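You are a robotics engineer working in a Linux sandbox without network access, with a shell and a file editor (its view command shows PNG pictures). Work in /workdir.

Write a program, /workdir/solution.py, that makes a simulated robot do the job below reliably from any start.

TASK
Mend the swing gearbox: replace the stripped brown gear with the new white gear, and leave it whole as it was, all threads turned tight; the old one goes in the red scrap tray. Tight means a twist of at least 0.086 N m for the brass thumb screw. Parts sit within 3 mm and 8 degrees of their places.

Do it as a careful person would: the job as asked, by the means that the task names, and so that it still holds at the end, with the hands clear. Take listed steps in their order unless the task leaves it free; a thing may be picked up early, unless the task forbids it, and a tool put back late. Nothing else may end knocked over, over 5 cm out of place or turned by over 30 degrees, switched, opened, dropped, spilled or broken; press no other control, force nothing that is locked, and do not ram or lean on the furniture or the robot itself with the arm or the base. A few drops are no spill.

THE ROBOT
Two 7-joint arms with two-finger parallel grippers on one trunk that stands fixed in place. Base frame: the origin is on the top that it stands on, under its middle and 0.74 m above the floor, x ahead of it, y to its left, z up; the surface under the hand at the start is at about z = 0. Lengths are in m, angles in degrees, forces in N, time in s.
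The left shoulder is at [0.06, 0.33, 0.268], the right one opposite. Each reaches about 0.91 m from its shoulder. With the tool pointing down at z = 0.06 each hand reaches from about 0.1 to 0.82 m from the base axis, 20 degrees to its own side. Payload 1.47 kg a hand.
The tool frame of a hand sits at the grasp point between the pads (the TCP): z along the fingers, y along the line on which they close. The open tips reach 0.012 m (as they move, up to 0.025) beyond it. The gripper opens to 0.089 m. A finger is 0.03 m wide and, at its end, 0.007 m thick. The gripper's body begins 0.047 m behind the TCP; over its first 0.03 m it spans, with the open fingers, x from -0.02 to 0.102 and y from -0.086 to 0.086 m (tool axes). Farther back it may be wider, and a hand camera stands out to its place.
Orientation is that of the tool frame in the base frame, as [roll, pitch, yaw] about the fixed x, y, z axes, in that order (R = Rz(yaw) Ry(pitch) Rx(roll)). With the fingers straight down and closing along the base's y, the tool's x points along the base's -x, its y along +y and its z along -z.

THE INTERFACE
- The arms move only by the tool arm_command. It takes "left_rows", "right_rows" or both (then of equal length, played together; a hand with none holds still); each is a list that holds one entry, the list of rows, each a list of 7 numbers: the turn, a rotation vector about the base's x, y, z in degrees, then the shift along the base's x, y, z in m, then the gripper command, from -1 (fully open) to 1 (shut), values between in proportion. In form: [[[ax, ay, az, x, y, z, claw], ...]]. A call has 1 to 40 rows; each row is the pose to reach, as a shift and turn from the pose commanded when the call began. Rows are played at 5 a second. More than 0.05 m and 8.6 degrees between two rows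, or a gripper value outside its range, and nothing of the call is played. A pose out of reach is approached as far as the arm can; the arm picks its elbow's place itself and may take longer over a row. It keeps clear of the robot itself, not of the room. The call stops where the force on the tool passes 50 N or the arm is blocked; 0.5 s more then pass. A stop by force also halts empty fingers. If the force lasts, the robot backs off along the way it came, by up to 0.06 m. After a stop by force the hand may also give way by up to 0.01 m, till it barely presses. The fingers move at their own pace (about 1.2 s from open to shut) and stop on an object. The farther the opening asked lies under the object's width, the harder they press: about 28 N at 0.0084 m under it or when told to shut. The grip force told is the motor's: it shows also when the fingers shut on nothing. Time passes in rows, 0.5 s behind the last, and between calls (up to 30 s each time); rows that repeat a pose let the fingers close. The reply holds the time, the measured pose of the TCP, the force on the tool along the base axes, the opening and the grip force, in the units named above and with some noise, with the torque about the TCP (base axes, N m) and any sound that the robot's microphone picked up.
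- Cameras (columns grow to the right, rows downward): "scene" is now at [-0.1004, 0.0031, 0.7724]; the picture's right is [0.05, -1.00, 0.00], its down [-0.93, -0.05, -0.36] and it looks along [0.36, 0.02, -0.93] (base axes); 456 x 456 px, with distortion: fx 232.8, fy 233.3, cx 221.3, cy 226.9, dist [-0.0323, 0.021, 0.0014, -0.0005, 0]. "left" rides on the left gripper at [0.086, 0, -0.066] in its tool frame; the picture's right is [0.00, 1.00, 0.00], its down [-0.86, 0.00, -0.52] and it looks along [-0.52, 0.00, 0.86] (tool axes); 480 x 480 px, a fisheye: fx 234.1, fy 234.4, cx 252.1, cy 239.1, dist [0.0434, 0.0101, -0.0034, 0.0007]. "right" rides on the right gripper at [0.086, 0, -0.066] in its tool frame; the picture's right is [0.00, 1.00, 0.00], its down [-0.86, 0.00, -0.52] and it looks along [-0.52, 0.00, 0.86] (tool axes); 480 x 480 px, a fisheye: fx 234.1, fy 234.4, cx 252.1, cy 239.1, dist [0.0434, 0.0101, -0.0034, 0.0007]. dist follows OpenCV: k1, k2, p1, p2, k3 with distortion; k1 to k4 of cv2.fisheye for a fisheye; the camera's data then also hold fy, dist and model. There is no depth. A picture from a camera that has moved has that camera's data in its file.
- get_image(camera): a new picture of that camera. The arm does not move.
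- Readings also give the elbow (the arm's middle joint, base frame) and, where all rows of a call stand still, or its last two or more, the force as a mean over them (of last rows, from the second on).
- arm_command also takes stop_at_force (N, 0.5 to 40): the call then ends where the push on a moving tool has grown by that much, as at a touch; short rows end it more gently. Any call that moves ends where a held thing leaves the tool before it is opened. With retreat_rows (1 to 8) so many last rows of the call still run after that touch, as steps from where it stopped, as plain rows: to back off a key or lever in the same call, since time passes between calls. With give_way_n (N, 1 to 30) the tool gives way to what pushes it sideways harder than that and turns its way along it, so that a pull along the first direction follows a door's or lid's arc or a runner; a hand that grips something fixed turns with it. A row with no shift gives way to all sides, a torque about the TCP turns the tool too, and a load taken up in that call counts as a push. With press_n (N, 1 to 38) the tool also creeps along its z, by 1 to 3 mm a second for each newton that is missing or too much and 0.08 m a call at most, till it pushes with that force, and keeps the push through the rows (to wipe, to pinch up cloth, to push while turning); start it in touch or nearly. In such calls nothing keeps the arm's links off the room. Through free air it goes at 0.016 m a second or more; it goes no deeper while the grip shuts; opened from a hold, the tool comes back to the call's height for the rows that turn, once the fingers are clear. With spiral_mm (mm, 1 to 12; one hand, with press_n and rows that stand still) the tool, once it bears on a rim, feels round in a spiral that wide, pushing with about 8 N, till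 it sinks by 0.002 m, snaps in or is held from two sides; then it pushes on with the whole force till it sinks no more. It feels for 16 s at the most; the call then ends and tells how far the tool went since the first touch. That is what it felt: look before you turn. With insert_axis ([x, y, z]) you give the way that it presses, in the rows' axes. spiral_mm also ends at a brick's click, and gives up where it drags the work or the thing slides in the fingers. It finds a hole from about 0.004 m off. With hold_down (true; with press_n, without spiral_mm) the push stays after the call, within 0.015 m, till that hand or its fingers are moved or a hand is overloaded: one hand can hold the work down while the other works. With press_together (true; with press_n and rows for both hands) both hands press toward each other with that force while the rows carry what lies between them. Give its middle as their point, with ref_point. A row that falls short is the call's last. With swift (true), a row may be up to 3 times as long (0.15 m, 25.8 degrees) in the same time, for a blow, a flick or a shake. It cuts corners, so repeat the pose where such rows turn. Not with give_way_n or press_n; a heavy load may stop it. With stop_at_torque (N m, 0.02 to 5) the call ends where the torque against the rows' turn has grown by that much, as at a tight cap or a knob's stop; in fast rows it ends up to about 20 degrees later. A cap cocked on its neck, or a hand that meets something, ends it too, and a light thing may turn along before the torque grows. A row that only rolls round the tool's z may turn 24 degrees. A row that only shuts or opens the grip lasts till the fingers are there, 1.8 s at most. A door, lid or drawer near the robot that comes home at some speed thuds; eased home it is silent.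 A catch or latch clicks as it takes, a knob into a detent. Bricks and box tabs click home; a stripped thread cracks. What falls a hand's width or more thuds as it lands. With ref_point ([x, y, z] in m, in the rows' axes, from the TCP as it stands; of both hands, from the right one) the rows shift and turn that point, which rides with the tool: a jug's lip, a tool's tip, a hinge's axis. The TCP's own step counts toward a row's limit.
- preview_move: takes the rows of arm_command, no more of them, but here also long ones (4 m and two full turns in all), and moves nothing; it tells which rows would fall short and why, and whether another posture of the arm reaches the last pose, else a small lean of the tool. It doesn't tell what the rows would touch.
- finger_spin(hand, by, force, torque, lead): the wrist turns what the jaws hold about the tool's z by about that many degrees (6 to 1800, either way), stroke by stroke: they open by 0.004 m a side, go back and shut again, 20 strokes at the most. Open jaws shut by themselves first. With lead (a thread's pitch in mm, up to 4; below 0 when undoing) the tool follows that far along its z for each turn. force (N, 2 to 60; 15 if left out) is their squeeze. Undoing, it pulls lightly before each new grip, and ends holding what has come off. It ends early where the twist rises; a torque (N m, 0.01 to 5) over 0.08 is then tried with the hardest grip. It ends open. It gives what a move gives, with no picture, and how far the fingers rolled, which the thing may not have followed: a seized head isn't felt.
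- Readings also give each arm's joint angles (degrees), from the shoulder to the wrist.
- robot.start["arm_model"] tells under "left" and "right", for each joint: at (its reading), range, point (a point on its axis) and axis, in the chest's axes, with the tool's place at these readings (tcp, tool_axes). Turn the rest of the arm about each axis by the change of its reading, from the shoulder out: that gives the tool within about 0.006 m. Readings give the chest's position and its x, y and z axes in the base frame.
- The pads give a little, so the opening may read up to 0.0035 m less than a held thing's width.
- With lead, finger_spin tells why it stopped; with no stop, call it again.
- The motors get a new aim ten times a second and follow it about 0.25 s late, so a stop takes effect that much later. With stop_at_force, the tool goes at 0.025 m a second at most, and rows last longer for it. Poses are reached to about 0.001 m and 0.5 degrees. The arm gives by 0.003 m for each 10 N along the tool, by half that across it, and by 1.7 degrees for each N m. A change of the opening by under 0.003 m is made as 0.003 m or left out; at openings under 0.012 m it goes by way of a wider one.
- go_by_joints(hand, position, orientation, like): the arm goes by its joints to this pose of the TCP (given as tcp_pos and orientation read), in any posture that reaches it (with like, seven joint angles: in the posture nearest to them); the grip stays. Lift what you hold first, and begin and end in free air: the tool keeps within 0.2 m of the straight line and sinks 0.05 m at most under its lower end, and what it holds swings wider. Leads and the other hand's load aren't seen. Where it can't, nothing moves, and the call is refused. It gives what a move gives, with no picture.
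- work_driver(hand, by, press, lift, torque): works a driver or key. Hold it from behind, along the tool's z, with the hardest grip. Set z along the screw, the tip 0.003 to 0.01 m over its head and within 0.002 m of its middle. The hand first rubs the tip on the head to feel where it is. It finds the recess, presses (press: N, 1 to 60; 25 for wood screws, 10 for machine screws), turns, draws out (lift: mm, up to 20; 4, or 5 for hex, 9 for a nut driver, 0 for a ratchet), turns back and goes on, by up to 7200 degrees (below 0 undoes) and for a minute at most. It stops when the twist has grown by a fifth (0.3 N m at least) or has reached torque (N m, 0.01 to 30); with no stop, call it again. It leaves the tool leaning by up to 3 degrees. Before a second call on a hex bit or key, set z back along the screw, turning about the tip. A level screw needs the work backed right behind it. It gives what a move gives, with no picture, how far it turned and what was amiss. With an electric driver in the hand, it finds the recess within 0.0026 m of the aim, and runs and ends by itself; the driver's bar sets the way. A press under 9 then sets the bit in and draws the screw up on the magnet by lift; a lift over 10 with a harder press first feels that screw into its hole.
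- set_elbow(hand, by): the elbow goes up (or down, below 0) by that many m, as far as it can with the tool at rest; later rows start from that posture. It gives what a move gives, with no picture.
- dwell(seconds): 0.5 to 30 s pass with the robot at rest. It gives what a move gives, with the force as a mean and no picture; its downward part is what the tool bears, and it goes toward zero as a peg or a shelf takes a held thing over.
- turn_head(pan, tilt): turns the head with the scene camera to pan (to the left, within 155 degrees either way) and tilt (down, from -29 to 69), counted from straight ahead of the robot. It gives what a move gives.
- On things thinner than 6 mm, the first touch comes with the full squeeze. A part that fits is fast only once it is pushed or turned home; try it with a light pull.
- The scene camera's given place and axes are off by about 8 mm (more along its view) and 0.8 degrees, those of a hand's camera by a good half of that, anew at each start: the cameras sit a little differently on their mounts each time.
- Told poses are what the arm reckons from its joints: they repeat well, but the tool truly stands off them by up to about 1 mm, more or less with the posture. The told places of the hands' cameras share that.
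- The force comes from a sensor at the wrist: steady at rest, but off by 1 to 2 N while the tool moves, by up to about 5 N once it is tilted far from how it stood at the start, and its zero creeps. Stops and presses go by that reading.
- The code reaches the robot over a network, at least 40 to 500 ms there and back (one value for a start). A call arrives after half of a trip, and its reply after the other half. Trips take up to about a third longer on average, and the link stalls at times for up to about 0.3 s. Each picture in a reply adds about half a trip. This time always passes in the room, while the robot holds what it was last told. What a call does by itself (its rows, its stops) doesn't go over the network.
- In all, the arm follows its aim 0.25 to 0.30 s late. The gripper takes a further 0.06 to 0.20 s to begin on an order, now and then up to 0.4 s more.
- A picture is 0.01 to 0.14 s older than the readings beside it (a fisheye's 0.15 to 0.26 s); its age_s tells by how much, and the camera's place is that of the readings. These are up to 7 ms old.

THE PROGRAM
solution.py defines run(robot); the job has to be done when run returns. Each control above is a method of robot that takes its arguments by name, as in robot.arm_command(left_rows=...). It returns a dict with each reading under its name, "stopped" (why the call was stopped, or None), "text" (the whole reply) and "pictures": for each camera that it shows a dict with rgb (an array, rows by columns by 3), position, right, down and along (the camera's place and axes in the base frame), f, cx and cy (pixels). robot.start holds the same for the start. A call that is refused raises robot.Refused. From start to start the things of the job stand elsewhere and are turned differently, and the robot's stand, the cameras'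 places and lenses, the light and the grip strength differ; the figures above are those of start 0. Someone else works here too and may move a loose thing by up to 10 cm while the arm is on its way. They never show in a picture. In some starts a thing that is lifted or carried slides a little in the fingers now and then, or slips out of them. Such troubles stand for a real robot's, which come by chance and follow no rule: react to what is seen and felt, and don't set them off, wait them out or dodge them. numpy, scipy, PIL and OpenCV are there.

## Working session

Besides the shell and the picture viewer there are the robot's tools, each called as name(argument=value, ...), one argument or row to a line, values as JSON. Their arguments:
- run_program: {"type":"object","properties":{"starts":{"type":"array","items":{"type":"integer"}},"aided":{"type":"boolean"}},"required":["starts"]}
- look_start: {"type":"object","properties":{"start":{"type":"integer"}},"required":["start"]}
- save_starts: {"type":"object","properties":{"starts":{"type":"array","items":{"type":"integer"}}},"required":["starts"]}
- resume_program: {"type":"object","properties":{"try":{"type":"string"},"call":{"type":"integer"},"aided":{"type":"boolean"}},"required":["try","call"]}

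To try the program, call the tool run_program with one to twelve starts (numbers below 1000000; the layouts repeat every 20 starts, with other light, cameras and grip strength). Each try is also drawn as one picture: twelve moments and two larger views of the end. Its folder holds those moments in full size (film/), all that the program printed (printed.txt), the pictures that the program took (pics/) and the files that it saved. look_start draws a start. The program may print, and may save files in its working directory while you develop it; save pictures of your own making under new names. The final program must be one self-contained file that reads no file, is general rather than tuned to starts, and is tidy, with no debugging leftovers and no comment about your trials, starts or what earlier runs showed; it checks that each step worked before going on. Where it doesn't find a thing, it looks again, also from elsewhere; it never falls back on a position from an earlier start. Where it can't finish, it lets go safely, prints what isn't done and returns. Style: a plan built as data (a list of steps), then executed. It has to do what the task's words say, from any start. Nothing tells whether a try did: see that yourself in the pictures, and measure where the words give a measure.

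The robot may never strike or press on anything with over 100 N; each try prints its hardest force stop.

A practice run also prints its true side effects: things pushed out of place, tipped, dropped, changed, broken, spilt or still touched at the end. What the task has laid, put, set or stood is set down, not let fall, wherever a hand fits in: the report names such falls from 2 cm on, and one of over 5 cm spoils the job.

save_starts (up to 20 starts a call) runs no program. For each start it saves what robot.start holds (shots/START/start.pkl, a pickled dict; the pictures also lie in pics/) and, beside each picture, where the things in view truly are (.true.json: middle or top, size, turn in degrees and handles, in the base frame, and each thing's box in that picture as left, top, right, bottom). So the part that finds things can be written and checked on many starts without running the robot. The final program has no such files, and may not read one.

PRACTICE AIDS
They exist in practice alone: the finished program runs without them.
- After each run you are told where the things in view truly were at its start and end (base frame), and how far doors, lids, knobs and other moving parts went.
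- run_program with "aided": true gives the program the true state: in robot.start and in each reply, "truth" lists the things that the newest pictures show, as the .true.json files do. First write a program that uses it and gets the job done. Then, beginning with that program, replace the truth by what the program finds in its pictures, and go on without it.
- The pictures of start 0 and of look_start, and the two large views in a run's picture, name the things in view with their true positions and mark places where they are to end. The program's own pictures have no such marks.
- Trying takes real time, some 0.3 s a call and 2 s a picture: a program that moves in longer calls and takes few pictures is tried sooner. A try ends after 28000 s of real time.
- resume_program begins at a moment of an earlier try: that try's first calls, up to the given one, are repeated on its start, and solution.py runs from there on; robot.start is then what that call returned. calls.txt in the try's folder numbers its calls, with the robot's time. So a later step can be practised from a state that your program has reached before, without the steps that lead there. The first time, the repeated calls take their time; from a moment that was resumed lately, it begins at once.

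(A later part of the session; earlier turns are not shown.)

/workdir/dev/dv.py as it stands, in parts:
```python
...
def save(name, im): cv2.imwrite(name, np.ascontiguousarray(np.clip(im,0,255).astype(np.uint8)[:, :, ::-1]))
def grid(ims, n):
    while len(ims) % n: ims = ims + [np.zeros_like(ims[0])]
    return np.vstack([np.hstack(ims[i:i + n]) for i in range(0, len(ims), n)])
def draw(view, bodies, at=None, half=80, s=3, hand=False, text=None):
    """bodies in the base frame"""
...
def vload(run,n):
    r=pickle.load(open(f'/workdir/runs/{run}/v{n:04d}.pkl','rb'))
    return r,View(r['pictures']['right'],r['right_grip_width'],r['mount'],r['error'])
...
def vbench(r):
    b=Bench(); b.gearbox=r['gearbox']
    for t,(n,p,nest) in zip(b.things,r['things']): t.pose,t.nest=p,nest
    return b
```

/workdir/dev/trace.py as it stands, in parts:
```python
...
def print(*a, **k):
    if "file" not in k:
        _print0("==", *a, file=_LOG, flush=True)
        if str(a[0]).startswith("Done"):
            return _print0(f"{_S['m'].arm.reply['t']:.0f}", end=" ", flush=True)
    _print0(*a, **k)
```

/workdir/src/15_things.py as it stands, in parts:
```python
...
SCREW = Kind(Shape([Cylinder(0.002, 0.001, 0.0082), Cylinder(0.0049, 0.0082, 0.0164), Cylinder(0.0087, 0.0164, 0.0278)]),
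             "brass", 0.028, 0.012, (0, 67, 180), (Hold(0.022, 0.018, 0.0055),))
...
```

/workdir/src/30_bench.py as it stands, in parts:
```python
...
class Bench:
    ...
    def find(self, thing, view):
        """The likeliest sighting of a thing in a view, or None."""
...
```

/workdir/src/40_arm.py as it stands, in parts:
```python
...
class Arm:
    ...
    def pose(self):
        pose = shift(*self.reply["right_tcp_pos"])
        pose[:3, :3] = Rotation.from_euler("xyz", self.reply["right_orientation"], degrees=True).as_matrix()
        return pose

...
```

```bash
cd /workdir; cat > dev/sum.py <<'EOF'
import sys,re,glob
for d in sys.argv[1:]:
  for f in sorted(glob.glob(f'/workdir/runs/{d}*/trace.txt')):
    print('####',f.split('/')[-2]); step=0; n=''; held={}
    for l in open(f):
        l=l.rstrip().replace('np.float64','')
        m=re.match(r'   \[(\d+)\]',l)
        if m:
            n=m.group(1)
            if re.search(r'spiral|heard|FAILS|stopped',l) and not re.search(r'as was asked|torque grew|rose to the torque',l): print(f' s{step}',l[2:260])
            continue
        if l.startswith('== Done'): step+=1; continue
        show=l.startswith('==') or 'measure_gearbox' in l
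        e=re.search(r'ERR \[([^\]]*)\]',l)
        if e and step>0 and max(abs(float(x)) for x in e.group(1).split(','))>2: show=True
        m=re.search(r'merit ([\d.]+)',l)
        if m and step>0 and float(m.group(1))<1.6: show=True
        if step>0 and l.endswith('None') or 'False' in l: show=True
        m=re.search(r'sink .*\[([^\]]*)\]',l)
        if m and max(abs(float(x)) for x in m.group(1).split(','))>2: show=True
        m=re.search(r"(memorise|update) \S+ \('([^']*)', \[([^\]]*)\]",l)
        if m:
            z=float(m.group(3).split(',')[2])
            if m.group(1)=='memorise': held[m.group(2)]=z
            elif abs(held[m.group(2)]-z)>1.7: show=True
        m=re.search(r'\(([\d.]+)s\)',l)
        if m and float(m.group(1))>4: show=True
        if show: print(f' s{step} [{n}]',l[:230])
    print(' steps done',step)
EOF
python3 dev/sum.py 013
```

```text
#### 013_start13
 s0 [21]   measure_gearbox (1.1s) (6, 0.73, [323.2, -20.4], 0.49, [1.1, 7.2, -6.1], 'ERR [0.2, -0.4, 0.0] true yaw -90.0 tilt 0')
 s1  [35] t69.5 arm_command n18  p[324.1, -19.8, 140.1] o[179.9, 0.0, 90.5] F[0.3, 0.0, -0.3] Tz0.0 w0.0195 heard: pop
 s6  [223] preview FAILS [[0.125, -0.208, 0.091, 0.494, -15.0], [0.124, -0.207, 0.091, 0.494, -15.0], [0.124, -0.207, 0.091, 0.494, -15.0], [0.124, -0.207, 0.041, 0.494, -15.0]]
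 s6  [224] preview FAILS [[0.125, -0.208, 0.091, 0.494, -15.0], [0.123, -0.205, 0.091, 15.494, -15.0], [0.123, -0.205, 0.091, 15.494, -15.0], [0.123, -0.205, 0.041, 15.494, -15.0]]
 s6  [225] preview FAILS [[0.125, -0.208, 0.316, 0.494, -15.0], [0.115, -0.202, 0.316, -239.506, -15.0], [0.115, -0.202, 0.091, -239.506, -15.0], [0.115, -0.202, 0.041, -239.506, -15.0]]
 s6  [226] preview FAILS [[0.125, -0.208, 0.301, 0.494, -15.0], [0.118, -0.202, 0.301, -89.506, 15.0], [0.118, -0.202, 0.091, -89.506, 15.0], [0.118, -0.202, 0.041, -89.506, 15.0]]
 s6  [227] preview FAILS [[0.125, -0.208, 0.301, 0.494, -15.0], [0.12, -0.202, 0.301, -104.506, 15.0], [0.12, -0.202, 0.091, -104.506, 15.0], [0.12, -0.202, 0.041, -104.506, 15.0]]
 s6  [228] preview FAILS [[0.125, -0.208, 0.301, 0.494, -15.0], [0.117, -0.202, 0.301, -74.506, 15.0], [0.117, -0.202, 0.091, -74.506, 15.0], [0.117, -0.202, 0.041, -74.506, 15.0]]
 s6  [229] preview FAILS [[0.125, -0.208, 0.301, 0.494, -15.0], [0.121, -0.202, 0.301, -119.506, 15.0], [0.121, -0.202, 0.091, -119.506, 15.0], [0.121, -0.202, 0.041, -119.506, 15.0]]
 s6  [230] preview FAILS [[0.125, -0.208, 0.301, 0.494, -15.0], [0.115, -0.202, 0.301, -59.506, 15.0], [0.115, -0.202, 0.091, -59.506, 15.0], [0.115, -0.202, 0.041, -59.506, 15.0]]
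 s6  [231] preview FAILS [[0.125, -0.208, 0.301, 0.494, -15.0], [0.122, -0.203, 0.301, -134.506, 15.0], [0.122, -0.203, 0.091, -134.506, 15.0], [0.122, -0.203, 0.041, -134.506, 15.0]]
 s6  [232] preview FAILS [[0.125, -0.208, 0.301, 0.494, -15.0], [0.123, -0.204, 0.301, -149.506, 15.0], [0.123, -0.204, 0.091, -149.506, 15.0], [0.123, -0.204, 0.041, -149.506, 15.0]]
 s6  [233] preview FAILS [[0.125, -0.208, 0.301, 0.494, -15.0], [0.123, -0.205, 0.301, -164.506, 15.0], [0.123, -0.205, 0.091, -164.506, 15.0], [0.123, -0.205, 0.041, -164.506, 15.0]]
 s6  [234] preview FAILS [[0.125, -0.208, 0.301, 0.494, -15.0], [0.124, -0.207, 0.301, -179.506, 15.0], [0.124, -0.207, 0.091, -179.506, 15.0], [0.124, -0.207, 0.041, -179.506, 15.0]]
 s6  [235] preview FAILS [[0.125, -0.208, 0.091, 0.494, -15.0], [0.124, -0.207, 0.091, 0.494, -15.0], [0.124, -0.207, 0.091, 0.494, -15.0], [0.124, -0.207, 0.041, 0.494, -15.0]]
 s6  [236] preview FAILS [[0.125, -0.208, 0.091, 0.494, -15.0], [0.123, -0.205, 0.091, 15.494, -15.0], [0.123, -0.205, 0.091, 15.494, -15.0], [0.123, -0.205, 0.041, 15.494, -15.0]]
 s6  [237] preview FAILS [[0.125, -0.208, 0.316, 0.494, -15.0], [0.115, -0.202, 0.316, -239.506, -15.0], [0.115, -0.202, 0.091, -239.506, -15.0], [0.115, -0.202, 0.041, -239.506, -15.0]]
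 s6  [238] preview FAILS [[0.125, -0.208, 0.316, 0.494, -15.0], [0.117, -0.202, 0.316, -254.506, -15.0], [0.117, -0.202, 0.091, -254.506, -15.0], [0.117, -0.202, 0.041, -254.506, -15.0]]
 s6  [239] preview FAILS [[0.125, -0.208, 0.301, 0.494, -15.0], [0.118, -0.202, 0.301, -89.506, 15.0], [0.118, -0.202, 0.091, -89.506, 15.0], [0.118, -0.202, 0.041, -89.506, 15.0]]
 s6  [240] preview FAILS [[0.125, -0.208, 0.301, 0.494, -15.0], [0.12, -0.202, 0.301, -104.506, 15.0], [0.12, -0.202, 0.091, -104.506, 15.0], [0.12, -0.202, 0.041, -104.506, 15.0]]
 s6  [241] preview FAILS [[0.125, -0.208, 0.301, 0.494, -15.0], [0.117, -0.202, 0.301, -74.506, 15.0], [0.117, -0.202, 0.091, -74.506, 15.0], [0.117, -0.202, 0.041, -74.506, 15.0]]
 s6  [242] preview FAILS [[0.125, -0.208, 0.301, 0.494, -15.0], [0.121, -0.202, 0.301, -119.506, 15.0], [0.121, -0.202, 0.091, -119.506, 15.0], [0.121, -0.202, 0.041, -119.506, 15.0]]
 s6  [243] preview FAILS [[0.125, -0.208, 0.301, 0.494, -15.0], [0.115, -0.202, 0.301, -59.506, 15.0], [0.115, -0.202, 0.091, -59.506, 15.0], [0.115, -0.202, 0.041, -59.506, 15.0]]
 s6  [244] preview FAILS [[0.125, -0.208, 0.301, 0.494, -15.0], [0.122, -0.203, 0.301, -134.506, 15.0], [0.122, -0.203, 0.091, -134.506, 15.0], [0.122, -0.203, 0.041, -134.506, 15.0]]
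 s6  [245] preview FAILS [[0.125, -0.208, 0.301, 0.494, -15.0], [0.123, -0.204, 0.301, -149.506, 15.0], [0.123, -0.204, 0.091, -149.506, 15.0], [0.123, -0.204, 0.041, -149.506, 15.0]]
 s6  [246] preview FAILS [[0.125, -0.208, 0.301, 0.494, -15.0], [0.123, -0.205, 0.301, -164.506, 15.0], [0.123, -0.205, 0.091, -164.506, 15.0], [0.123, -0.205, 0.041, -164.506, 15.0]]
 s6  [247] preview FAILS [[0.125, -0.208, 0.301, 0.494, -15.0], [0.124, -0.207, 0.301, -179.506, 15.0], [0.124, -0.207, 0.091, -179.506, 15.0], [0.124, -0.207, 0.041, -179.506, 15.0]]
 s6  [248] preview FAILS [[0.125, -0.208, 0.091, 0.494, -15.0], [0.124, -0.207, 0.091, 0.494, -15.0], [0.124, -0.207, 0.091, 0.494, -15.0], [0.124, -0.207, 0.041, 0.494, -15.0]]
 s6  [249] preview FAILS [[0.125, -0.208, 0.091, 0.494, -15.0], [0.123, -0.205, 0.091, 15.494, -15.0], [0.123, -0.205, 0.091, 15.494, -15.0], [0.123, -0.205, 0.041, 15.494, -15.0]]
 s6  [250] preview FAILS [[0.125, -0.208, 0.316, 0.494, -15.0], [0.115, -0.202, 0.316, -239.506, -15.0], [0.115, -0.202, 0.091, -239.506, -15.0], [0.115, -0.202, 0.041, -239.506, -15.0]]
 s6  [251] preview FAILS [[0.125, -0.208, 0.301, 0.494, -15.0], [0.118, -0.202, 0.301, -89.506, 15.0], [0.118, -0.202, 0.091, -89.506, 15.0], [0.118, -0.202, 0.041, -89.506, 15.0]]
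 s6  [252] preview FAILS [[0.125, -0.208, 0.301, 0.494, -15.0], [0.12, -0.202, 0.301, -104.506, 15.0], [0.12, -0.202, 0.091, -104.506, 15.0], [0.12, -0.202, 0.041, -104.506, 15.0]]
 s6  [253] preview FAILS [[0.125, -0.208, 0.301, 0.494, -15.0], [0.117, -0.202, 0.301, -74.506, 15.0], [0.117, -0.202, 0.091, -74.506, 15.0], [0.117, -0.202, 0.041, -74.506, 15.0]]
 s6  [254] preview FAILS [[0.125, -0.208, 0.301, 0.494, -15.0], [0.121, -0.202, 0.301, -119.506, 15.0], [0.121, -0.202, 0.091, -119.506, 15.0], [0.121, -0.202, 0.041, -119.506, 15.0]]
 s6  [255] preview FAILS [[0.125, -0.208, 0.301, 0.494, -15.0], [0.115, -0.202, 0.301, -59.506, 15.0], [0.115, -0.202, 0.091, -59.506, 15.0], [0.115, -0.202, 0.041, -59.506, 15.0]]
 s6  [256] preview FAILS [[0.125, -0.208, 0.301, 0.494, -15.0], [0.122, -0.203, 0.301, -134.506, 15.0], [0.122, -0.203, 0.091, -134.506, 15.0], [0.122, -0.203, 0.041, -134.506, 15.0]]
 s6  [257] preview FAILS [[0.125, -0.208, 0.301, 0.494, -15.0], [0.123, -0.204, 0.301, -149.506, 15.0], [0.123, -0.204, 0.091, -149.506, 15.0], [0.123, -0.204, 0.041, -149.506, 15.0]]
 s6  [258] preview FAILS [[0.125, -0.208, 0.301, 0.494, -15.0], [0.123, -0.205, 0.301, -164.506, 15.0], [0.123, -0.205, 0.091, -164.506, 15.0], [0.123, -0.205, 0.041, -164.506, 15.0]]
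 s6  [259] preview FAILS [[0.125, -0.208, 0.301, 0.494, -15.0], [0.124, -0.207, 0.301, -179.506, 15.0], [0.124, -0.207, 0.091, -179.506, 15.0], [0.124, -0.207, 0.041, -179.506, 15.0]]
 s6  [260] preview FAILS [[0.125, -0.208, 0.091, 0.494, -15.0], [0.127, -0.209, 0.091, -14.506, -25.0], [0.127, -0.209, 0.09, -14.506, -25.0], [0.127, -0.209, 0.04, -14.506, -25.0]]
 s6 [260]   choose_grip (5.0s) ('white gear', [126.9, -206.8, 39.9], [0.5, -25.0], 0.014, 'mat')
 s6  [302] t465.0 arm_command n2 {'press_n': 6, 'spiral_mm': 3, 'insert_axis': [0, 0, -1]} p[323.2, -19.2, 97.6] o[-179.6, 0.2, 90.6] F[0.3, -0.6, 1.0] Tz0.01 w0.0135 stopped in row 2 (right hand): it sank and bears again, or is held from two sides; the commande
 s15  [513] t863.7 arm_command n12 {'press_n': 25} p[324.3, -19.5, 139.1] o[179.8, 0.2, 90.6] F[-7.6, -8.6, 26.0] Tz0.07 w0.0 heard: snap
 steps done 17
#### 013_start3
 s0 [21]   measure_gearbox (1.2s) (6, 0.83, [323.6, -119.4], 0.04, [-3.0, 2.9, -1.6], 'ERR [0.6, 0.6, 0.0] true yaw -90.0 tilt 0')
 s1  [35] t77.3 arm_command n18  p[323.3, -119.8, 140.8] o[179.8, 0.0, 90.0] F[-0.2, -0.1, -0.1] Tz-0.01 w0.0195 heard: pop
 s6  [233] t470.1 arm_command n2 {'press_n': 6, 'spiral_mm': 3, 'insert_axis': [0, 0, -1]} p[323.6, -122.6, 97.6] o[179.9, -8.4, 90.5] F[-0.9, 0.6, -0.3] Tz-0.04 w0.0132 stopped in row 2 (right hand): it sank and bears again, or is held from two sides; the comma
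 s15  [444] t925.2 arm_command n12 {'press_n': 25} p[324.6, -118.7, 139.5] o[179.9, 0.2, 89.8] F[-8.8, -8.6, 24.7] Tz0.03 w0.0 heard: snap
 steps done 17
```

run_program(
  starts=[5,18,10,16,9,14],
  aided=true,
)

```text
start 5: the program ran to its end; ended at 994 s after 469 calls; force stops 0; side effects: none; picture: runs/014_start5/film.png
truly, at the start (base frame, m): white gear middle [0.145, -0.019, 0.013], turned 167.0 degrees; cream gearbox cover middle [0.323, -0.033, 0.081], turned -90.0 degrees; brass thumb screw middle [0.283, -0.02, 0.081], turned -90.0 degrees; brass thumb screw middle [0.363, -0.02, 0.081], turned -90.0 degrees; black swing knob middle [0.323, -0.02, 0.105], turned -90.0 degrees; red scrap tray top [0.303, 0.235, 0.004], turned -90.0 degrees; leaflet middle [0.588, 0.051, 0.133], turned -88.0 degrees; red scrap tray middle [0.303, 0.235, 0.012], turned -90.0 degrees; screw block middle [0.368, -0.255, 0.009], turned -90.0 degrees; black dimmer knob middle [0.353, 0.395, 0.008], turned -90.0 degrees; cream fan regulator middle [0.273, 0.425, 0.02], turned -90.0 degrees; blue regulator knob middle [0.353, 0.455, 0.008], turned -55.0 degrees
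truly, at the end (base frame, m): white gear middle [0.323, -0.02, 0.069], turned 167.0 degrees; cream gearbox cover middle [0.323, -0.033, 0.081], turned -90.0 degrees; brass thumb screw middle [0.283, -0.02, 0.081], turned 102.0 degrees; brass thumb screw middle [0.363, -0.02, 0.081], turned 19.0 degrees; black swing knob middle [0.323, -0.02, 0.105], turned -91.0 degrees; stripped brown gear middle [0.303, 0.237, 0.017], turned -90.0 degrees; red scrap tray top [0.303, 0.235, 0.004], turned -90.0 degrees; red scrap tray middle [0.303, 0.235, 0.012], turned -90.0 degrees; black dimmer knob middle [0.353, 0.395, 0.008], turned -90.0 degrees; white socket module middle [0.273, 0.51, 0.015], turned -90.0 degrees; cream fan regulator middle [0.273, 0.425, 0.02], turned -90.0 degrees; grey dimmer module middle [0.353, 0.52, 0.02], turned -90.0 degrees; leaflet middle [0.588, 0.051, 0.133], turned -88.0 degrees; blue regulator knob middle [0.353, 0.455, 0.008], turned -55.0 degrees; fan switchboard middle [0.333, 0.7, 0.023], turned -90.0 degrees
32 96 249 399 434 477 517 566 605 642 683 716 820 929 965 979 989

start 18: the program ran to its end; ended at 840 s after 461 calls; force stops 0; side effects: none; picture: runs/014_start18/film.png
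truly, at the start (base frame, m): white gear middle [0.328, -0.255, 0.013], turned -69.0 degrees; cream gearbox cover middle [0.323, -0.133, 0.081], turned -90.0 degrees; brass thumb screw middle [0.283, -0.12, 0.081], turned -90.0 degrees; brass thumb screw middle [0.363, -0.12, 0.081], turned -90.0 degrees; black swing knob middle [0.323, -0.12, 0.105], turned -90.0 degrees; red scrap tray top [0.303, 0.135, 0.004], turned -90.0 degrees; red scrap tray middle [0.303, 0.135, 0.012], turned -90.0 degrees; leaflet middle [0.587, -0.103, 0.133], turned -77.0 degrees; black dimmer knob middle [0.353, 0.295, 0.008], turned -90.0 degrees; blue regulator knob middle [0.353, 0.355, 0.008], turned -55.0 degrees; cream fan regulator middle [0.273, 0.325, 0.02], turned -90.0 degrees; screw block middle [0.368, -0.355, 0.009], turned -90.0 degrees; grey dimmer module middle [0.353, 0.42, 0.02], turned -90.0 degrees; white socket module middle [0.273, 0.41, 0.015], turned -90.0 degrees
truly, at the end (base frame, m): white gear middle [0.323, -0.12, 0.069], turned -69.0 degrees; cream gearbox cover middle [0.324, -0.133, 0.081], turned -90.0 degrees; brass thumb screw middle [0.283, -0.12, 0.081], turned -116.0 degrees; brass thumb screw middle [0.363, -0.12, 0.081], turned 40.0 degrees; black swing knob middle [0.323, -0.12, 0.105], turned -90.0 degrees; stripped brown gear middle [0.303, 0.134, 0.017], turned -90.0 degrees; red scrap tray top [0.303, 0.135, 0.004], turned -90.0 degrees; red scrap tray middle [0.303, 0.135, 0.012], turned -90.0 degrees; black dimmer knob middle [0.353, 0.295, 0.008], turned -90.0 degrees; white socket module middle [0.273, 0.41, 0.015], turned -90.0 degrees; cream fan regulator middle [0.273, 0.325, 0.02], turned -90.0 degrees; fan switchboard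 middle [0.333, 0.6, 0.023], turned -90.0 degrees; grey dimmer module middle [0.353, 0.42, 0.02], turned -90.0 degrees; blue regulator knob middle [0.353, 0.355, 0.008], turned -55.0 degrees; leaflet middle [0.587, -0.103, 0.133], turned -77.0 degrees
26 84 199 325 358 391 429 464 494 526 553 586 684 787 815 829 836

start 10: the program ran to its end; ended at 560 s after 332 calls; force stops 0; side effects: none; picture: runs/014_start10/film.png
truly, at the start (base frame, m): white gear middle [0.463, 0.012, 0.013], turned 28.0 degrees; cream gearbox cover middle [0.323, -0.133, 0.081], turned -90.0 degrees; brass thumb screw middle [0.283, -0.12, 0.081], turned -90.0 degrees; brass thumb screw middle [0.363, -0.12, 0.081], turned -90.0 degrees; black swing knob middle [0.323, -0.12, 0.105], turned -90.0 degrees; red scrap tray top [0.303, 0.135, 0.004], turned -90.0 degrees; leaflet middle [0.57, -0.232, 0.133], turned -90.0 degrees; screw block middle [0.368, -0.355, 0.009], turned -90.0 degrees; red scrap tray middle [0.303, 0.135, 0.012], turned -90.0 degrees; black dimmer knob middle [0.353, 0.295, 0.008], turned -90.0 degrees; cream fan regulator middle [0.273, 0.325, 0.02], turned -90.0 degrees
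truly, at the end (base frame, m): white gear middle [0.323, -0.12, 0.069], turned 28.0 degrees; cream gearbox cover middle [0.323, -0.133, 0.081], turned -90.0 degrees; brass thumb screw middle [0.368, -0.377, 0.024], turned -99.0 degrees; brass thumb screw middle [0.366, -0.33, 0.025], turned -151.0 degrees; black swing knob middle [0.218, -0.07, 0.01], turned -90.0 degrees; stripped brown gear middle [0.302, 0.135, 0.017], turned -90.0 degrees; red scrap tray top [0.303, 0.135, 0.004], turned -90.0 degrees; leaflet middle [0.57, -0.232, 0.133], turned -90.0 degrees; white socket module middle [0.273, 0.41, 0.015], turned -90.0 degrees; screw block middle [0.368, -0.355, 0.009], turned -90.0 degrees; fan switchboard middle [0.333, 0.6, 0.023], turned -90.0 degrees; red scrap tray middle [0.303, 0.135, 0.012], turned -90.0 degrees; grey dimmer module middle [0.353, 0.42, 0.02], turned -90.0 degrees; cream fan regulator middle [0.273, 0.325, 0.02], turned -90.0 degrees; blue regulator knob middle [0.353, 0.355, 0.008], turned -55.0 degrees; black dimmer knob middle [0.353, 0.295, 0.008], turned -90.0 degrees
27 85 223 380 410 444 490 526 The far screw: it slipped out of the fingers. Trying again.
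Stopped: the hand can't get at the far screw.
Not done: put the far screw in; start the far screw's thread; put the near screw in; start the near screw's thread; tighten the near screw; tighten the far screw; put the knob on; press the knob home; check the work.

start 16: the program ran to its end; ended at 928 s after 482 calls; force stops 0; side effects: none; picture: runs/014_start16/film.png
truly, at the start (base frame, m): white gear middle [0.103, -0.16, 0.013], turned 130.0 degrees; cream gearbox cover middle [0.323, -0.033, 0.081], turned -90.0 degrees; brass thumb screw middle [0.283, -0.02, 0.081], turned -90.0 degrees; brass thumb screw middle [0.363, -0.02, 0.081], turned -90.0 degrees; black swing knob middle [0.323, -0.02, 0.105], turned -90.0 degrees; red scrap tray top [0.303, 0.235, 0.004], turned -90.0 degrees; leaflet middle [0.511, 0.105, 0.133], turned -89.0 degrees; red scrap tray middle [0.303, 0.235, 0.012], turned -90.0 degrees; screw block middle [0.368, -0.255, 0.009], turned -90.0 degrees; black dimmer knob middle [0.353, 0.395, 0.008], turned -90.0 degrees; cream fan regulator middle [0.273, 0.425, 0.02], turned -90.0 degrees
truly, at the end (base frame, m): white gear middle [0.323, -0.019, 0.069], turned 132.0 degrees; cream gearbox cover middle [0.323, -0.033, 0.081], turned -90.0 degrees; brass thumb screw middle [0.283, -0.02, 0.081], turned 34.0 degrees; brass thumb screw middle [0.363, -0.02, 0.081], turned -132.0 degrees; black swing knob middle [0.323, -0.02, 0.105], turned -89.0 degrees; stripped brown gear middle [0.303, 0.235, 0.017], turned -90.0 degrees; red scrap tray top [0.303, 0.235, 0.004], turned -90.0 degrees; red scrap tray middle [0.303, 0.235, 0.012], turned -90.0 degrees; leaflet middle [0.511, 0.105, 0.133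], turned -89.0 degrees; white socket module middle [0.273, 0.51, 0.015], turned -90.0 degrees; black dimmer knob middle [0.353, 0.395, 0.008], turned -90.0 degrees; cream fan regulator middle [0.273, 0.425, 0.02], turned -90.0 degrees; grey dimmer module middle [0.353, 0.52, 0.02], turned -90.0 degrees; blue regulator knob middle [0.353, 0.455, 0.008], turned -55.0 degrees; fan switchboard middle [0.333, 0.7, 0.023], turned -90.0 degrees
27 86 222 348 382 419 480 515 554 587 618 652 756 861 900 913 923

start 9: the program ran to its end; ended at 1002 s after 475 calls; force stops 0; side effects: none; picture: runs/014_start9/film.png
truly, at the start (base frame, m): white gear middle [0.187, -0.226, 0.013], turned 35.0 degrees; cream gearbox cover middle [0.323, -0.133, 0.081], turned -90.0 degrees; brass thumb screw middle [0.283, -0.12, 0.081], turned -90.0 degrees; brass thumb screw middle [0.363, -0.12, 0.081], turned -90.0 degrees; black swing knob middle [0.323, -0.12, 0.105], turned -90.0 degrees; red scrap tray top [0.303, 0.135, 0.004], turned -90.0 degrees; red scrap tray middle [0.303, 0.135, 0.012], turned -90.0 degrees; black dimmer knob middle [0.353, 0.295, 0.008], turned -90.0 degrees; screw block middle [0.368, -0.355, 0.009], turned -90.0 degrees; cream fan regulator middle [0.273, 0.325, 0.02], turned -90.0 degrees; blue regulator knob middle [0.353, 0.355, 0.008], turned -55.0 degrees; leaflet middle [0.616, -0.207, 0.133], turned -88.0 degrees; grey dimmer module middle [0.353, 0.42, 0.02], turned -90.0 degrees; white socket module middle [0.273, 0.41, 0.015], turned -90.0 degrees
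truly, at the end (base frame, m): white gear middle [0.323, -0.12, 0.069], turned -37.0 degrees; cream gearbox cover middle [0.323, -0.133, 0.081], turned -90.0 degrees; brass thumb screw middle [0.283, -0.12, 0.081], turned -113.0 degrees; brass thumb screw middle [0.363, -0.12, 0.081], turned 29.0 degrees; black swing knob middle [0.323, -0.12, 0.105], turned -90.0 degrees; stripped brown gear middle [0.303, 0.134, 0.017], turned -90.0 degrees; red scrap tray top [0.303, 0.135, 0.004], turned -90.0 degrees; red scrap tray middle [0.303, 0.135, 0.012], turned -90.0 degrees; black dimmer knob middle [0.353, 0.295, 0.008], turned -90.0 degrees; white socket module middle [0.273, 0.41, 0.015], turned -90.0 degrees; cream fan regulator middle [0.273, 0.325, 0.02], turned -90.0 degrees; fan switchboard middle [0.333, 0.6, 0.023], turned -90.0 degrees; grey dimmer module middle [0.353, 0.42, 0.02], turned -90.0 degrees; blue regulator knob middle [0.353, 0.355, 0.008], turned -55.0 degrees
33 95 231 380 415 458 510 553 594 631 667 704 816 929 970 987 997

start 14: the program ran to its end; ended at 939 s after 459 calls; force stops 0; side effects: none; picture: runs/014_start14/film.png
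truly, at the start (base frame, m): white gear middle [0.153, -0.185, 0.013], turned 85.0 degrees; cream gearbox cover middle [0.323, -0.133, 0.081], turned -90.0 degrees; brass thumb screw middle [0.283, -0.12, 0.081], turned -90.0 degrees; brass thumb screw middle [0.363, -0.12, 0.081], turned -90.0 degrees; black swing knob middle [0.323, -0.12, 0.105], turned -90.0 degrees; red scrap tray top [0.303, 0.135, 0.004], turned -90.0 degrees; red scrap tray middle [0.303, 0.135, 0.012], turned -90.0 degrees; leaflet middle [0.598, -0.207, 0.133], turned -88.0 degrees; screw block middle [0.368, -0.355, 0.009], turned -90.0 degrees; black dimmer knob middle [0.353, 0.295, 0.008], turned -90.0 degrees; cream fan regulator middle [0.273, 0.325, 0.02], turned -90.0 degrees; blue regulator knob middle [0.353, 0.355, 0.008], turned -55.0 degrees
truly, at the end (base frame, m): white gear middle [0.323, -0.12, 0.069], turned 10.0 degrees; cream gearbox cover middle [0.322, -0.133, 0.081], turned -90.0 degrees; brass thumb screw middle [0.283, -0.12, 0.081], turned -114.0 degrees; brass thumb screw middle [0.363, -0.12, 0.081], turned -124.0 degrees; black swing knob middle [0.323, -0.12, 0.105], turned -90.0 degrees; stripped brown gear middle [0.303, 0.137, 0.017], turned -90.0 degrees; red scrap tray top [0.303, 0.135, 0.004], turned -90.0 degrees; red scrap tray middle [0.303, 0.135, 0.012], turned -90.0 degrees; black dimmer knob middle [0.353, 0.295, 0.008], turned -90.0 degrees; white socket module middle [0.273, 0.41, 0.015], turned -90.0 degrees; cream fan regulator middle [0.273, 0.325, 0.02], turned -90.0 degrees; fan switchboard middle [0.333, 0.6, 0.023], turned -90.0 degrees; grey dimmer module middle [0.353, 0.42, 0.02], turned -90.0 degrees; blue regulator knob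 middle [0.353, 0.355, 0.008], turned -55.0 degrees; leaflet middle [0.598, -0.207, 0.133], turned -88.0 degrees
31 98 230 363 397 433 481 522 556 592 627 664 768 876 912 925 935
```

```bash
cd /workdir; sed -i "s/if re.search(r'spiral|heard|FAILS|stopped',l)/if re.search(r'spiral|heard: (?!pop|snap)|stopped',l)/" dev/sum.py; python3 dev/sum.py 014; tail -42 runs/014_start10/trace.txt | cut -c1-250
```

```text
#### 014_start10
 s0 [21]   measure_gearbox (1.2s) (6, 0.8, [322.9, -119.9], -0.26, [1.5, -3.1, -1.3], 'ERR [-0.1, 0.1, 0.0] true yaw -90.0 tilt 0')
 s3 [192]   update (0.5s) ('far screw', [0.6, 0.0, 43.4], 'lean', 0.2, -0.4, 'ERR [-0.7, 0.2, 1.6] true yaw -147.0 tilt 0')
 s8  [323] t545.6 arm_command n11  p[368.6, -334.2, 130.7] o[-179.9, 0.1, 89.5] F[-0.4, 0.3, -0.4] Tz-0.02 w0.0 stopped in row 11 (right hand): the held thing left the tool; the commanded pose is now the measured one
 s8 [323] == The far screw: it slipped out of the fingers. Trying again.
 s8 [328]   find far screw loose merit 1.51 at [363.1, -326.9, 46.0] lean 180 heading 180.0 ERR [-2.9, 3.1, 7.0] true yaw -151.0 tilt 22
 s8 [331] == Stopped: the hand can't get at the far screw.
 s8 [331] == Not done: put the far screw in; start the far screw's thread; put the near screw in; start the near screw's thread; tighten the near screw; tighten the far screw; put the knob on; press the knob home; check the work.
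 steps done 8
#### 014_start14
 s0 [21]   measure_gearbox (1.3s) (6, 0.82, [323.2, -120.2], 0.18, [0.9, 1.0, -0.8], 'ERR [0.2, -0.2, 0.0] true yaw -90.0 tilt 0')
 s5 [206]   find scrap tray loose merit 1.83 at [302.7, 137.5, 0.0] lean 0 heading 90.2 ERR [-0.3, 2.5, 0.0] true yaw -90.0 tilt 0
 s5 [210]   follow (0.0s) ('scrap tray', True, [303.1, 137.1], 90.3, 'ERR [0.1, 2.1, 0.0] true yaw -90.0 tilt 0')
 s16 [458]   find brown gear loose merit 1.58 at [303.3, 137.1, 4.0] lean 0 heading 0.0 ERR [0.3, 0.1, -0.0] true yaw -90.0 tilt 0
 steps done 17
#### 014_start16
 s0 [21]   measure_gearbox (1.3s) (6, 0.72, [322.3, -20.5], 0.18, [-3.8, -0.7, 9.7], 'ERR [-0.7, -0.5, 0.0] true yaw -90.0 tilt 0')
 s3  [165] t342.2 arm_command n2 {'press_n': 6, 'spiral_mm': 3, 'insert_axis': [0, 0, -1]} p[365.7, -276.1, 52.0] o[-179.7, 0.1, 90.2] F[-0.2, -0.1, 0.4] Tz-0.01 w0.0177 stopped in row 2 (right hand): it sank and bears again, or is held from two sides; the comma
 s3 [167]   sink (0.0s) (np.True_, [-0.9, 3.0, 0.6])
 s6  [254] t474.2 arm_command n2 {'press_n': 6, 'spiral_mm': 3, 'insert_axis': [0, 0, -1]} p[322.6, -19.7, 98.2] o[-180.0, 0.6, 90.1] F[0.3, -0.3, 0.5] Tz-0.01 w0.0133 stopped in row 2 (right hand): it sank and bears again, or is held from two sides; the command
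 s14  [462] t894.0 arm_command n2 {'press_n': 6, 'spiral_mm': 3, 'insert_axis': [0, 0, -1]} p[323.4, -19.1, 123.7] o[-179.7, 0.0, 90.6] F[-0.1, -0.3, 0.2] Tz0.0 w0.0197 stopped in row 2 (right hand): it sank and bears again, or is held from two sides; the command
 steps done 17
#### 014_start18
 s0 [21]   measure_gearbox (1.3s) (6, 0.73, [323.3, -119.4], 0.02, [-1.6, 2.5, -8.4], 'ERR [0.3, 0.6, 0.0] true yaw -90.0 tilt 0')
 steps done 17
#### 014_start5
 s0 [21]   measure_gearbox (1.3s) (6, 0.8, [321.9, -19.7], 0.14, [-2.0, 1.1, -2.5], 'ERR [-1.1, 0.3, 0.0] true yaw -90.0 tilt 0')
 steps done 17
#### 014_start9
 s0 [21]   measure_gearbox (1.3s) (6, 0.81, [323.1, -119.5], -0.05, [1.5, -1.0, -6.9], 'ERR [0.1, 0.5, 0.0] true yaw -90.0 tilt 0')
 s5 [210]   update (0.5s) ('brown gear', [-0.1, 0.0, 39.0], 'lean', 0.0, -0.4, 'ERR [-0.0, 0.4, -0.4] true yaw -91.0 tilt 0')
 s16 [474]   find brown gear loose merit 1.54 at [302.9, 134.7, 4.0] lean 0 heading 0.0 ERR [-0.1, 0.7, -0.0] true yaw -90.0 tilt 0
 steps done 17
   [301] t514.3 arm_command n1  p[323.6, -120.1, 141.6] o[-179.6, -0.1, 89.8] F[-0.3, 0.5, -0.2] Tz-0.01 w0.0231 
   [302] t515.2 arm_command n1  p[322.4, -119.6, 142.8] o[179.8, -0.1, 89.9] F[-0.7, 0.3, 0.0] Tz-0.02 w0.0231 
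   [303] t516.0 arm_command n1  p[322.7, -119.9, 141.7] o[179.8, -0.1, 89.9] F[-0.5, 0.4, -0.4] Tz-0.02 w0.0231 
   [304] t520.6 arm_command n20 {'stop_at_force': 3} p[323.2, -120.3, 103.5] o[-179.7, 0.4, 89.8] F[-0.7, -0.8, 0.3] Tz-0.04 w0.0231 
   [305] t521.8 arm_command n5 {'stop_at_force': 3} p[323.4, -120.2, 102.3] o[-179.7, 0.5, 89.7] F[-0.8, -0.2, 0.1] Tz-0.02 w0.0231 stopped in row 3 (right hand): the force on the tool changed by as much as was asked; the commanded pose now lies on t
   [306] t523.0 arm_command n9 {'stop_at_force': 3} p[322.9, -120.3, 102.1] o[180.0, 0.1, 89.5] F[-0.8, 0.1, 0.0] Tz-0.01 w0.0231 stopped in row 2 (right hand): the force on the tool changed by as much as was asked; the commanded pose now lies on the
  sink (0.0s) (np.True_, [0.0, -0.5, 0.1])
   [307] t524.2 arm_command n2  p[322.9, -120.4, 102.1] o[-180.0, -0.4, 89.5] F[-0.5, 0.4, -0.1] Tz-0.01 w0.0335 
   [308] t526.0 arm_command n6  p[322.9, -119.9, 152.1] o[-180.0, -0.5, 89.5] F[-0.7, 0.4, -0.7] Tz-0.02 w0.0335 
   [309] look
  find cover seat merit 2.21 at [322.7, -119.9, 72.0] lean 0 heading -0.4 ERR [-0.4, -0.2, -0.5] true yaw -90.0 tilt 0
== Done: put the cover on.
   [310] t529.0 arm_command n1  p[322.9, -119.8, 152.1] o[180.0, -0.4, 90.0] F[-0.5, 0.3, -0.3] Tz-0.02 w0.0335 
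   [311] look
  find cover seat merit 2.21 at [322.8, -119.8, 72.0] lean 0 heading -0.3 ERR [-0.3, -0.1, -0.5] true yaw -90.0 tilt 0
  choose_grip (0.1s) ('far screw', [368.2, -334.4, 51.8], [-90.3, 0.0], 0.018, 'seat')
   [313] t534.0 arm_command n9  p[367.8, -334.6, 152.4] o[180.0, -0.1, 90.0] F[-0.8, 0.5, -0.4] Tz-0.02 w0.0276 
   [314] t535.2 arm_command n3  p[368.2, -334.2, 101.3] o[179.9, 0.1, 89.5] F[-0.6, 0.4, -0.1] Tz0.0 w0.0276 
   [315] look
  find far screw block merit 2.32 at [367.5, -333.9, 10.0] lean 0 heading 89.9 ERR [-0.5, 0.1, 0.0] true yaw -147.0 tilt 0
  choose_grip (0.0s) ('far screw', [367.5, -333.9, 51.8], [-90.3, 0.0], 0.018, 'seat')
   [317] t536.8 arm_command n1  p[367.2, -333.3, 101.1] o[179.9, 0.1, 89.5] F[-0.6, 0.4, -0.1] Tz0.0 w0.0276 
   [318] t540.0 arm_command n13 {'stop_at_force': 4} p[367.3, -334.1, 51.7] o[179.9, 0.1, 90.0] F[-0.6, 0.3, 0.0] Tz-0.01 w0.0276 
   [319] t540.9 arm_command n1  p[367.4, -334.1, 52.0] o[179.9, 0.1, 90.0] F[-0.5, 0.3, -0.1] Tz0.0 w0.0276 
   [320] t542.5 arm_command n2  p[367.4, -334.1, 52.0] o[179.9, 0.1, 90.0] F[-0.5, 0.5, 0.2] Tz0.0 w0.0177 
   [321] look
  memorise (0.0s) ('far screw', [0.3, 0.0, 42.0], 'seems', [-0.3, -0.0], 90.1, 'ERR [0.2, -0.1, 0.4] true yaw -147.0 tilt 0')
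  choose_place (0.1s) ('seat', ([362.8, -120.4, 113.5], [-90.3, 0.0]))
   [323] t545.6 arm_command n11  p[368.6, -334.2, 130.7] o[-179.9, 0.1, 89.5] F[-0.4, 0.3, -0.4] Tz-0.02 w0.0 stopped in row 11 (right hand): the held thing left the tool; the commanded pose is now the measured one
== The far screw: it slipped out of the fingers. Trying again.
   [324] t547.1 arm_command n4  p[368.4, -334.3, 150.7] o[-179.8, 0.1, 89.5] F[-0.6, 0.4, -0.3] Tz-0.02 w0.0 
   [326] t548.3 arm_command n2  p[367.8, -383.6, 150.0] o[179.8, -0.1, 89.7] F[-0.7, 0.4, 0.0] Tz-0.01 w0.0484 
   [327] t549.1 arm_command n1  p[368.7, -383.8, 130.0] o[179.9, 0.0, 89.7] F[-0.5, 0.3, -0.4] Tz-0.01 w0.0499 
   [328] look
  find far screw loose merit 1.51 at [363.1, -326.9, 46.0] lean 180 heading 180.0 ERR [-2.9, 3.1, 7.0] true yaw -151.0 tilt 22
   [329] t550.5 arm_command n1  p[367.7, -383.7, 152.1] o[179.7, 0.0, 89.7] F[-0.4, 0.2, -0.1] Tz-0.01 w0.0499 
   [330] t553.5 arm_command n11  p[323.0, -119.9, 151.8] o[-179.7, 0.1, 89.8] F[-0.5, 0.1, -0.1] Tz-0.02 w0.0328 
   [331] look
  find cover seat merit 2.22 at [322.8, -120.0, 72.0] lean 0 heading -0.4 ERR [-0.3, -0.3, -0.5] true yaw -90.0 tilt 0
== Stopped: the hand can't get at the far screw.
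== Not done: put the far screw in; start the far screw's thread; put the near screw in; start the near screw's thread; tighten the near screw; tighten the far screw; put the knob on; press the knob home; check the work.
   [332] t560.4 arm_command n8  p[322.4, -120.2, 270.3] o[-179.9, -0.1, 89.7] F[-0.5, 0.4, -0.1] Tz-0.02 w0.0328 
```

```bash
cd /workdir/dev; grep -h "find white gear loose" ../runs/014_start*/trace.txt | awk '{print $8,$9}' | uniq -w4 | tr '\n' ' '; cat > u5.py <<'EOF'
from dv import *
r,v=vload('014_start10',328); b=vbench(r)
for t in r['truth']:
    if 'thumb' in t['name']: print(t)
s=b.find(b.screws[1],v)
save('/workdir/v/u5.png',grid([draw(v,[],s.pose[:3,3],half=60,s=4),draw(v,[(SCREW.shape,s.pose)],s.pose[:3,3],half=60,s=4)],2))
EOF
python3 u5.py
```

```text
[463.4, 12.6, [460.8, 14.7, [463.4, 13.4, [462.7, 12.3, [483.7, -432.5, [463.4, 12.0, [462.4, 11.7, [153.0, -185.0, [154.5, -183.1, [153.6, -185.2, [103.7, -160.6, [105.7, -159.0, [327.0, 110.5, [105.7, -160.1, [104.6, -159.9, [103.9, -160.9, [327.0, -254.4, [320.0, -133.0, [328.3, -254.3, [327.6, -254.6, [328.3, -255.0, [327.9, -254.1, [143.1, -18.5, [144.2, -18.5, [155.3, -12.6, [614.0, -222.8, [144.5, -19.2, [654.2, -225.9, [144.5, -19.2, [187.4, -225.1, [188.1, -225.0, [187.5, -225.6, {'name': 'brass thumb screw', 'centre': [0.368, -0.377, 0.024], 'size': [0.018, 0.018, 0.028], 'yaw': -99.0, 'tilt': 0, 'foot_top_z': [0.01, 0.038]}
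{'name': 'brass thumb screw', 'centre': [0.366, -0.33, 0.025], 'size': [0.018, 0.018, 0.028], 'yaw': -151.0, 'tilt': 22, 'foot_top_z': [0.009, 0.042]}
```

View /workdir/v/u5.png

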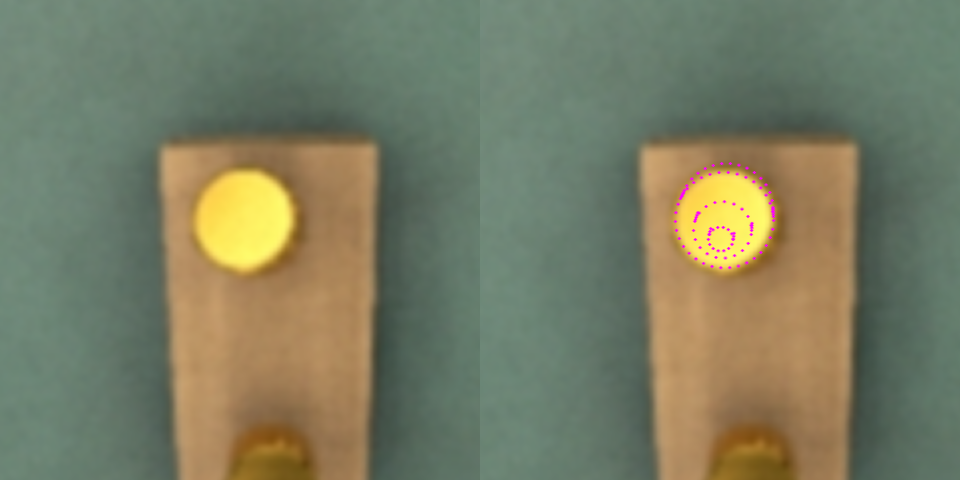

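```bash
cd /workdir; grep -l LOST runs/*/printed.txt; for f in $(grep -l LOST runs/*/printed.txt); do echo "## $f"; tail -7 $f | cut -c1-330; done; grep -h "left the tool" runs/*/printed.txt | cut -c1-200; for s in 3 10 18 5; do echo "# $s"; grep INHAND runs/011_start$s/printed.txt | awk '{printf "%s %s%s%s; ", $2,$5,$6,$7}'; echo; done
```

```text
runs/011_start10/printed.txt
runs/011_start18/printed.txt
runs/011_start3/printed.txt
runs/011_start6/printed.txt
## runs/011_start10/printed.txt
  INHAND brown_up t 301.2 ([0.1, 0.9, -29.7], -90.0, 0) w 0.0127 gf 28.1
  INHAND brown_carried t 304.7 ([-0.1, 0.5, -29.1], -90.0, 1) w 0.0127 gf 27.9
brown down t 310.2 cmd [0.3033 0.1346 0.0464] pos [0.3033 0.1346 0.0464] [-179.7, -0.2, 90.2] F [-0.4  0.1  0.5] T [-0.05 -0.04 -0.01] w 0.0127 gf 28.5 ['stopped in row 17 (right hand): the force on the tool changed by as much as was asked; the commanded pose now ']
white grip t 330.0 cmd [0.463  0.012  0.0421] pos [0.4631 0.012  0.0423] [-179.8, 0.1, 90.3] F [-0.4  0.4  0. ] T [-0.06 -0.04 -0.02] w 0.0 gf 21.2 []
  INHAND white_grip t 330.0 ([72.9, -1.0, -29.3], 30.0, 0) w 0.0 gf 21.2
   TRUE white gear [0.536, 0.011, 0.013] [0.025, 0.025, 0.026] 30.0 0 [0.0, 0.026]
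LOST white gear at white_grip
## runs/011_start18/printed.txt
   TRUE black crank gear [0.323, -0.144, 0.055] [0.034, 0.034, 0.018] -90.0 0 [0.046, 0.064]
   TRUE white gear [0.323, -0.12, 0.069] [0.025, 0.025, 0.026] -8.0 0 [0.056, 0.082]
   TRUE cream gearbox cover [0.293, -0.353, 0.009] [0.074, 0.096, 0.017] -90.0 0 [0.0, 0.017]
cover grip t 357.0 cmd [ 0.2931 -0.34    0.0294] pos [ 0.2932 -0.3401  0.0292] [-179.7, -0.4, 90.3] F [ 0.2  0.3 -1.1] T [-0.05  0.01  0.01] w 0.0 gf 17.8 []
  INHAND cover_grip2 t 357.0 ([-82.2, 8.1, -20.2], -93.0, 0) w 0.0 gf 17.8
   TRUE cream gearbox cover [0.211, -0.332, 0.009] [0.074, 0.096, 0.017] -93.0 0 [0.0, 0.017]
LOST cream gearbox cover at cover_grip2
## runs/011_start3/printed.txt
  INHAND brown_carried t 331.8 ([-0.5, -0.2, -28.8], -90.0, 0) w 0.0128 gf 27.7
brown down t 338.1 cmd [0.303  0.1352 0.0459] pos [0.303  0.1352 0.0459] [-179.9, 0.1, 90.1] F [-0.5 -0.3  0.1] T [ 0.04 -0.09 -0.02] w 0.0128 gf 28.0 ['stopped in row 17 (right hand): the force on the tool changed by as much as was asked; the commanded pose now ']
white grip t 361.3 cmd [ 0.437  -0.0658  0.0591] pos [ 0.437  -0.0658  0.0591] [-176.9, -1.4, 90.7] F [-0.6 -0.2 -0.9] T [ 0.04 -0.09 -0.03] w 0.0111 gf 0.1 ['stopped in row 1 (right hand): the force on the tool passed its limit at 50 N (the readings are from after the']
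  INHAND white_grip t 361.3 ([54.0, 45.8, -46.1], -170.0, 0) w 0.0111 gf 0.1
  INHAND white_carried t 365.1 ([167.4, 100.0, -149.4], -170.0, 0) w 0.0 gf 22.1
   TRUE white gear [0.491, -0.02, 0.013] [0.025, 0.025, 0.026] -170.0 0 [0.0, 0.026]
LOST white gear at white_carried
## runs/011_start6/printed.txt
  stroke 11 t 130.6 1809.3811828611967 dz -0.2 [-0.6 -0.4] [-2.8  0.7 -0.8] [ 0.01  0.04 -0.01] 0.0179 None
screw out t 132.5 cmd [ 0.233  -0.07    0.1243] pos [ 0.232  -0.0705  0.115 ] [-179.7, -0.5, -159.2] F [  1.5   6.1 -21.2] T [ 0.02 -0.01  0.  ] w 0.0175 gf 28.1 []
STOP t 133.7 cmd [ 0.234  -0.0691  0.1502] pos [ 0.234  -0.0691  0.1502] [-179.9, 0.0, -159.3] F [ 0.4  0.5 -0.1] T [-0.08  0.07  0.01] w 0.0 gf 22.9 ['stopped in row 1 (right hand): the held thing left the tool; the commanded pose is now the measured one']
  INHAND screw_up t 133.7 ([-1.0, -0.9, -65.2], -81.0, 0) w 0.0 gf 22.9
   TRUE brass thumb screw [0.233, -0.07, 0.085] [0.018, 0.018, 0.028] -81.0 0 [0.071, 0.099]
   TRUE brass thumb screw [0.313, -0.07, 0.081] [0.018, 0.018, 0.028] -90.0 0 [0.067, 0.095]
LOST brass thumb screw at screw_up
STOP t 133.7 cmd [ 0.234  -0.0691  0.1502] pos [ 0.234  -0.0691  0.1502] [-179.9, 0.0, -159.3] F [ 0.4  0.5 -0.1] T [-0.08  0.07  0.01] w 0.0 gf 22.9 ['stopped in row 1 (right hand): the held thing le
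# 3
knob_grip ([0.0,-0.3,-17.0],; knob_up ([0.3,0.3,-16.9],; knob_carried ([-0.3,0.1,-17.1],; screw_up ([0.4,-0.4,-27.2],; screw_carried ([0.0,0.4,-27.8],; screw_over_block ([-1.0,-0.3,-27.1],; screw_up ([0.0,-0.2,-27.7],; screw_carried ([-0.5,-0.1,-26.6],; screw_over_block ([-0.4,0.1,-26.8],; cover_grip ([0.0,-13.1,-20.3],; cover_up ([-0.2,-12.7,-20.3],; cover_carried ([0.0,-12.8,-20.3],; brown_grip ([0.0,-0.2,-28.8],; brown_up ([0.1,0.4,-29.1],; brown_carried ([-0.5,-0.2,-28.8],; white_grip ([54.0,45.8,-46.1],; white_carried ([167.4,100.0,-149.4],; 
# 10
knob_grip ([-0.6,0.1,-17.0],; knob_up ([-0.4,0.2,-16.7],; knob_carried ([0.5,0.4,-16.3],; screw_up ([-0.3,0.3,-27.9],; screw_carried ([-0.4,0.4,-27.2],; screw_over_block ([0.1,0.3,-27.9],; screw_up ([0.2,0.5,-27.7],; screw_carried ([0.2,0.0,-27.5],; screw_over_block ([-0.5,-0.1,-27.9],; cover_grip ([0.1,-13.3,-21.5],; cover_up ([-0.6,-12.8,-22.0],; cover_carried ([-0.1,-13.0,-21.5],; brown_grip ([-0.1,0.1,-29.1],; brown_up ([0.1,0.9,-29.7],; brown_carried ([-0.1,0.5,-29.1],; white_grip ([72.9,-1.0,-29.3],; 
# 18
knob_grip ([0.0,0.1,-17.0],; knob_up ([-0.2,0.5,-16.8],; knob_carried ([-0.3,0.1,-16.3],; screw_up ([0.0,0.2,-27.9],; screw_carried ([-0.2,-0.7,-28.2],; screw_over_block ([0.0,-0.3,-27.3],; screw_up ([0.3,-0.3,-27.3],; screw_carried ([0.3,-0.6,-27.2],; screw_over_block ([-0.1,-0.5,-27.8],; cover_grip ([-0.1,-13.2,-20.7],; cover_up ([0.2,-12.7,-20.9],; cover_carried ([0.1,-12.6,-21.9],; brown_grip ([-0.4,0.0,-28.6],; brown_up ([0.3,0.2,-28.2],; brown_carried ([-0.3,0.4,-28.6],; white_grip ([-0.4,-0.3,-28.7],; white_carried ([-0.4,-0.4,-28.0],; white_over ([0.2,0.0,-28.1],; white_in ([0.4,-0.5,-28.6],; cover_grip2 ([-82.2,8.1,-20.2],; 
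# 5
knob_grip ([0.7,0.1,-16.7],; knob_up ([1.2,0.0,-16.0],; knob_carried ([0.9,0.2,-13.7],; screw_up ([1.3,0.7,-27.1],; screw_carried ([0.9,-1.5,-26.6],; screw_over_block ([0.0,-1.0,-26.7],; screw_up ([-0.2,0.2,-27.9],; screw_carried ([0.3,0.5,-27.4],; screw_over_block ([0.0,-0.1,-26.7],; cover_grip ([0.6,-13.7,-20.5],; cover_up ([0.3,-14.5,-21.2],; cover_carried ([0.8,-14.5,-21.2],; brown_grip ([0.0,0.2,-28.7],; brown_up ([0.8,0.1,-27.6],; brown_carried ([0.8,0.2,-27.7],; white_grip ([0.6,0.0,-28.8],; white_carried ([0.8,-0.2,-29.3],; white_over ([0.7,0.0,-29.0],; white_in ([0.7,0.5,-28.9],; cover_grip2 ([-1.1,-12.9,-20.4],; cover_carried2 ([0.2,-13.3,-20.4],; cover_in ([-0.3,-12.1,-20.0],; screw_grip2 ([0.6,-1.3,-27.5],; screw_carried2 ([0.3,-1.3,-35.0],; screw_over ([0.1,-0.9,-34.3],; screw_in ([0.7,-2.5,-33.9],; screw_grip2 ([0.4,-0.4,-27.7],; screw_carried2 ([1.3,0.0,-27.8],; screw_over ([0.5,0.2,-28.3],; screw_in ([0.6,0.7,-28.8],; knob_grip2 ([0.6,0.3,-16.6],; knob_carried2 ([0.9,0.3,-17.1],; knob_touch ([0.9,0.8,-16.3],; knob_in ([0.6,0.6,-16.6],; 
```

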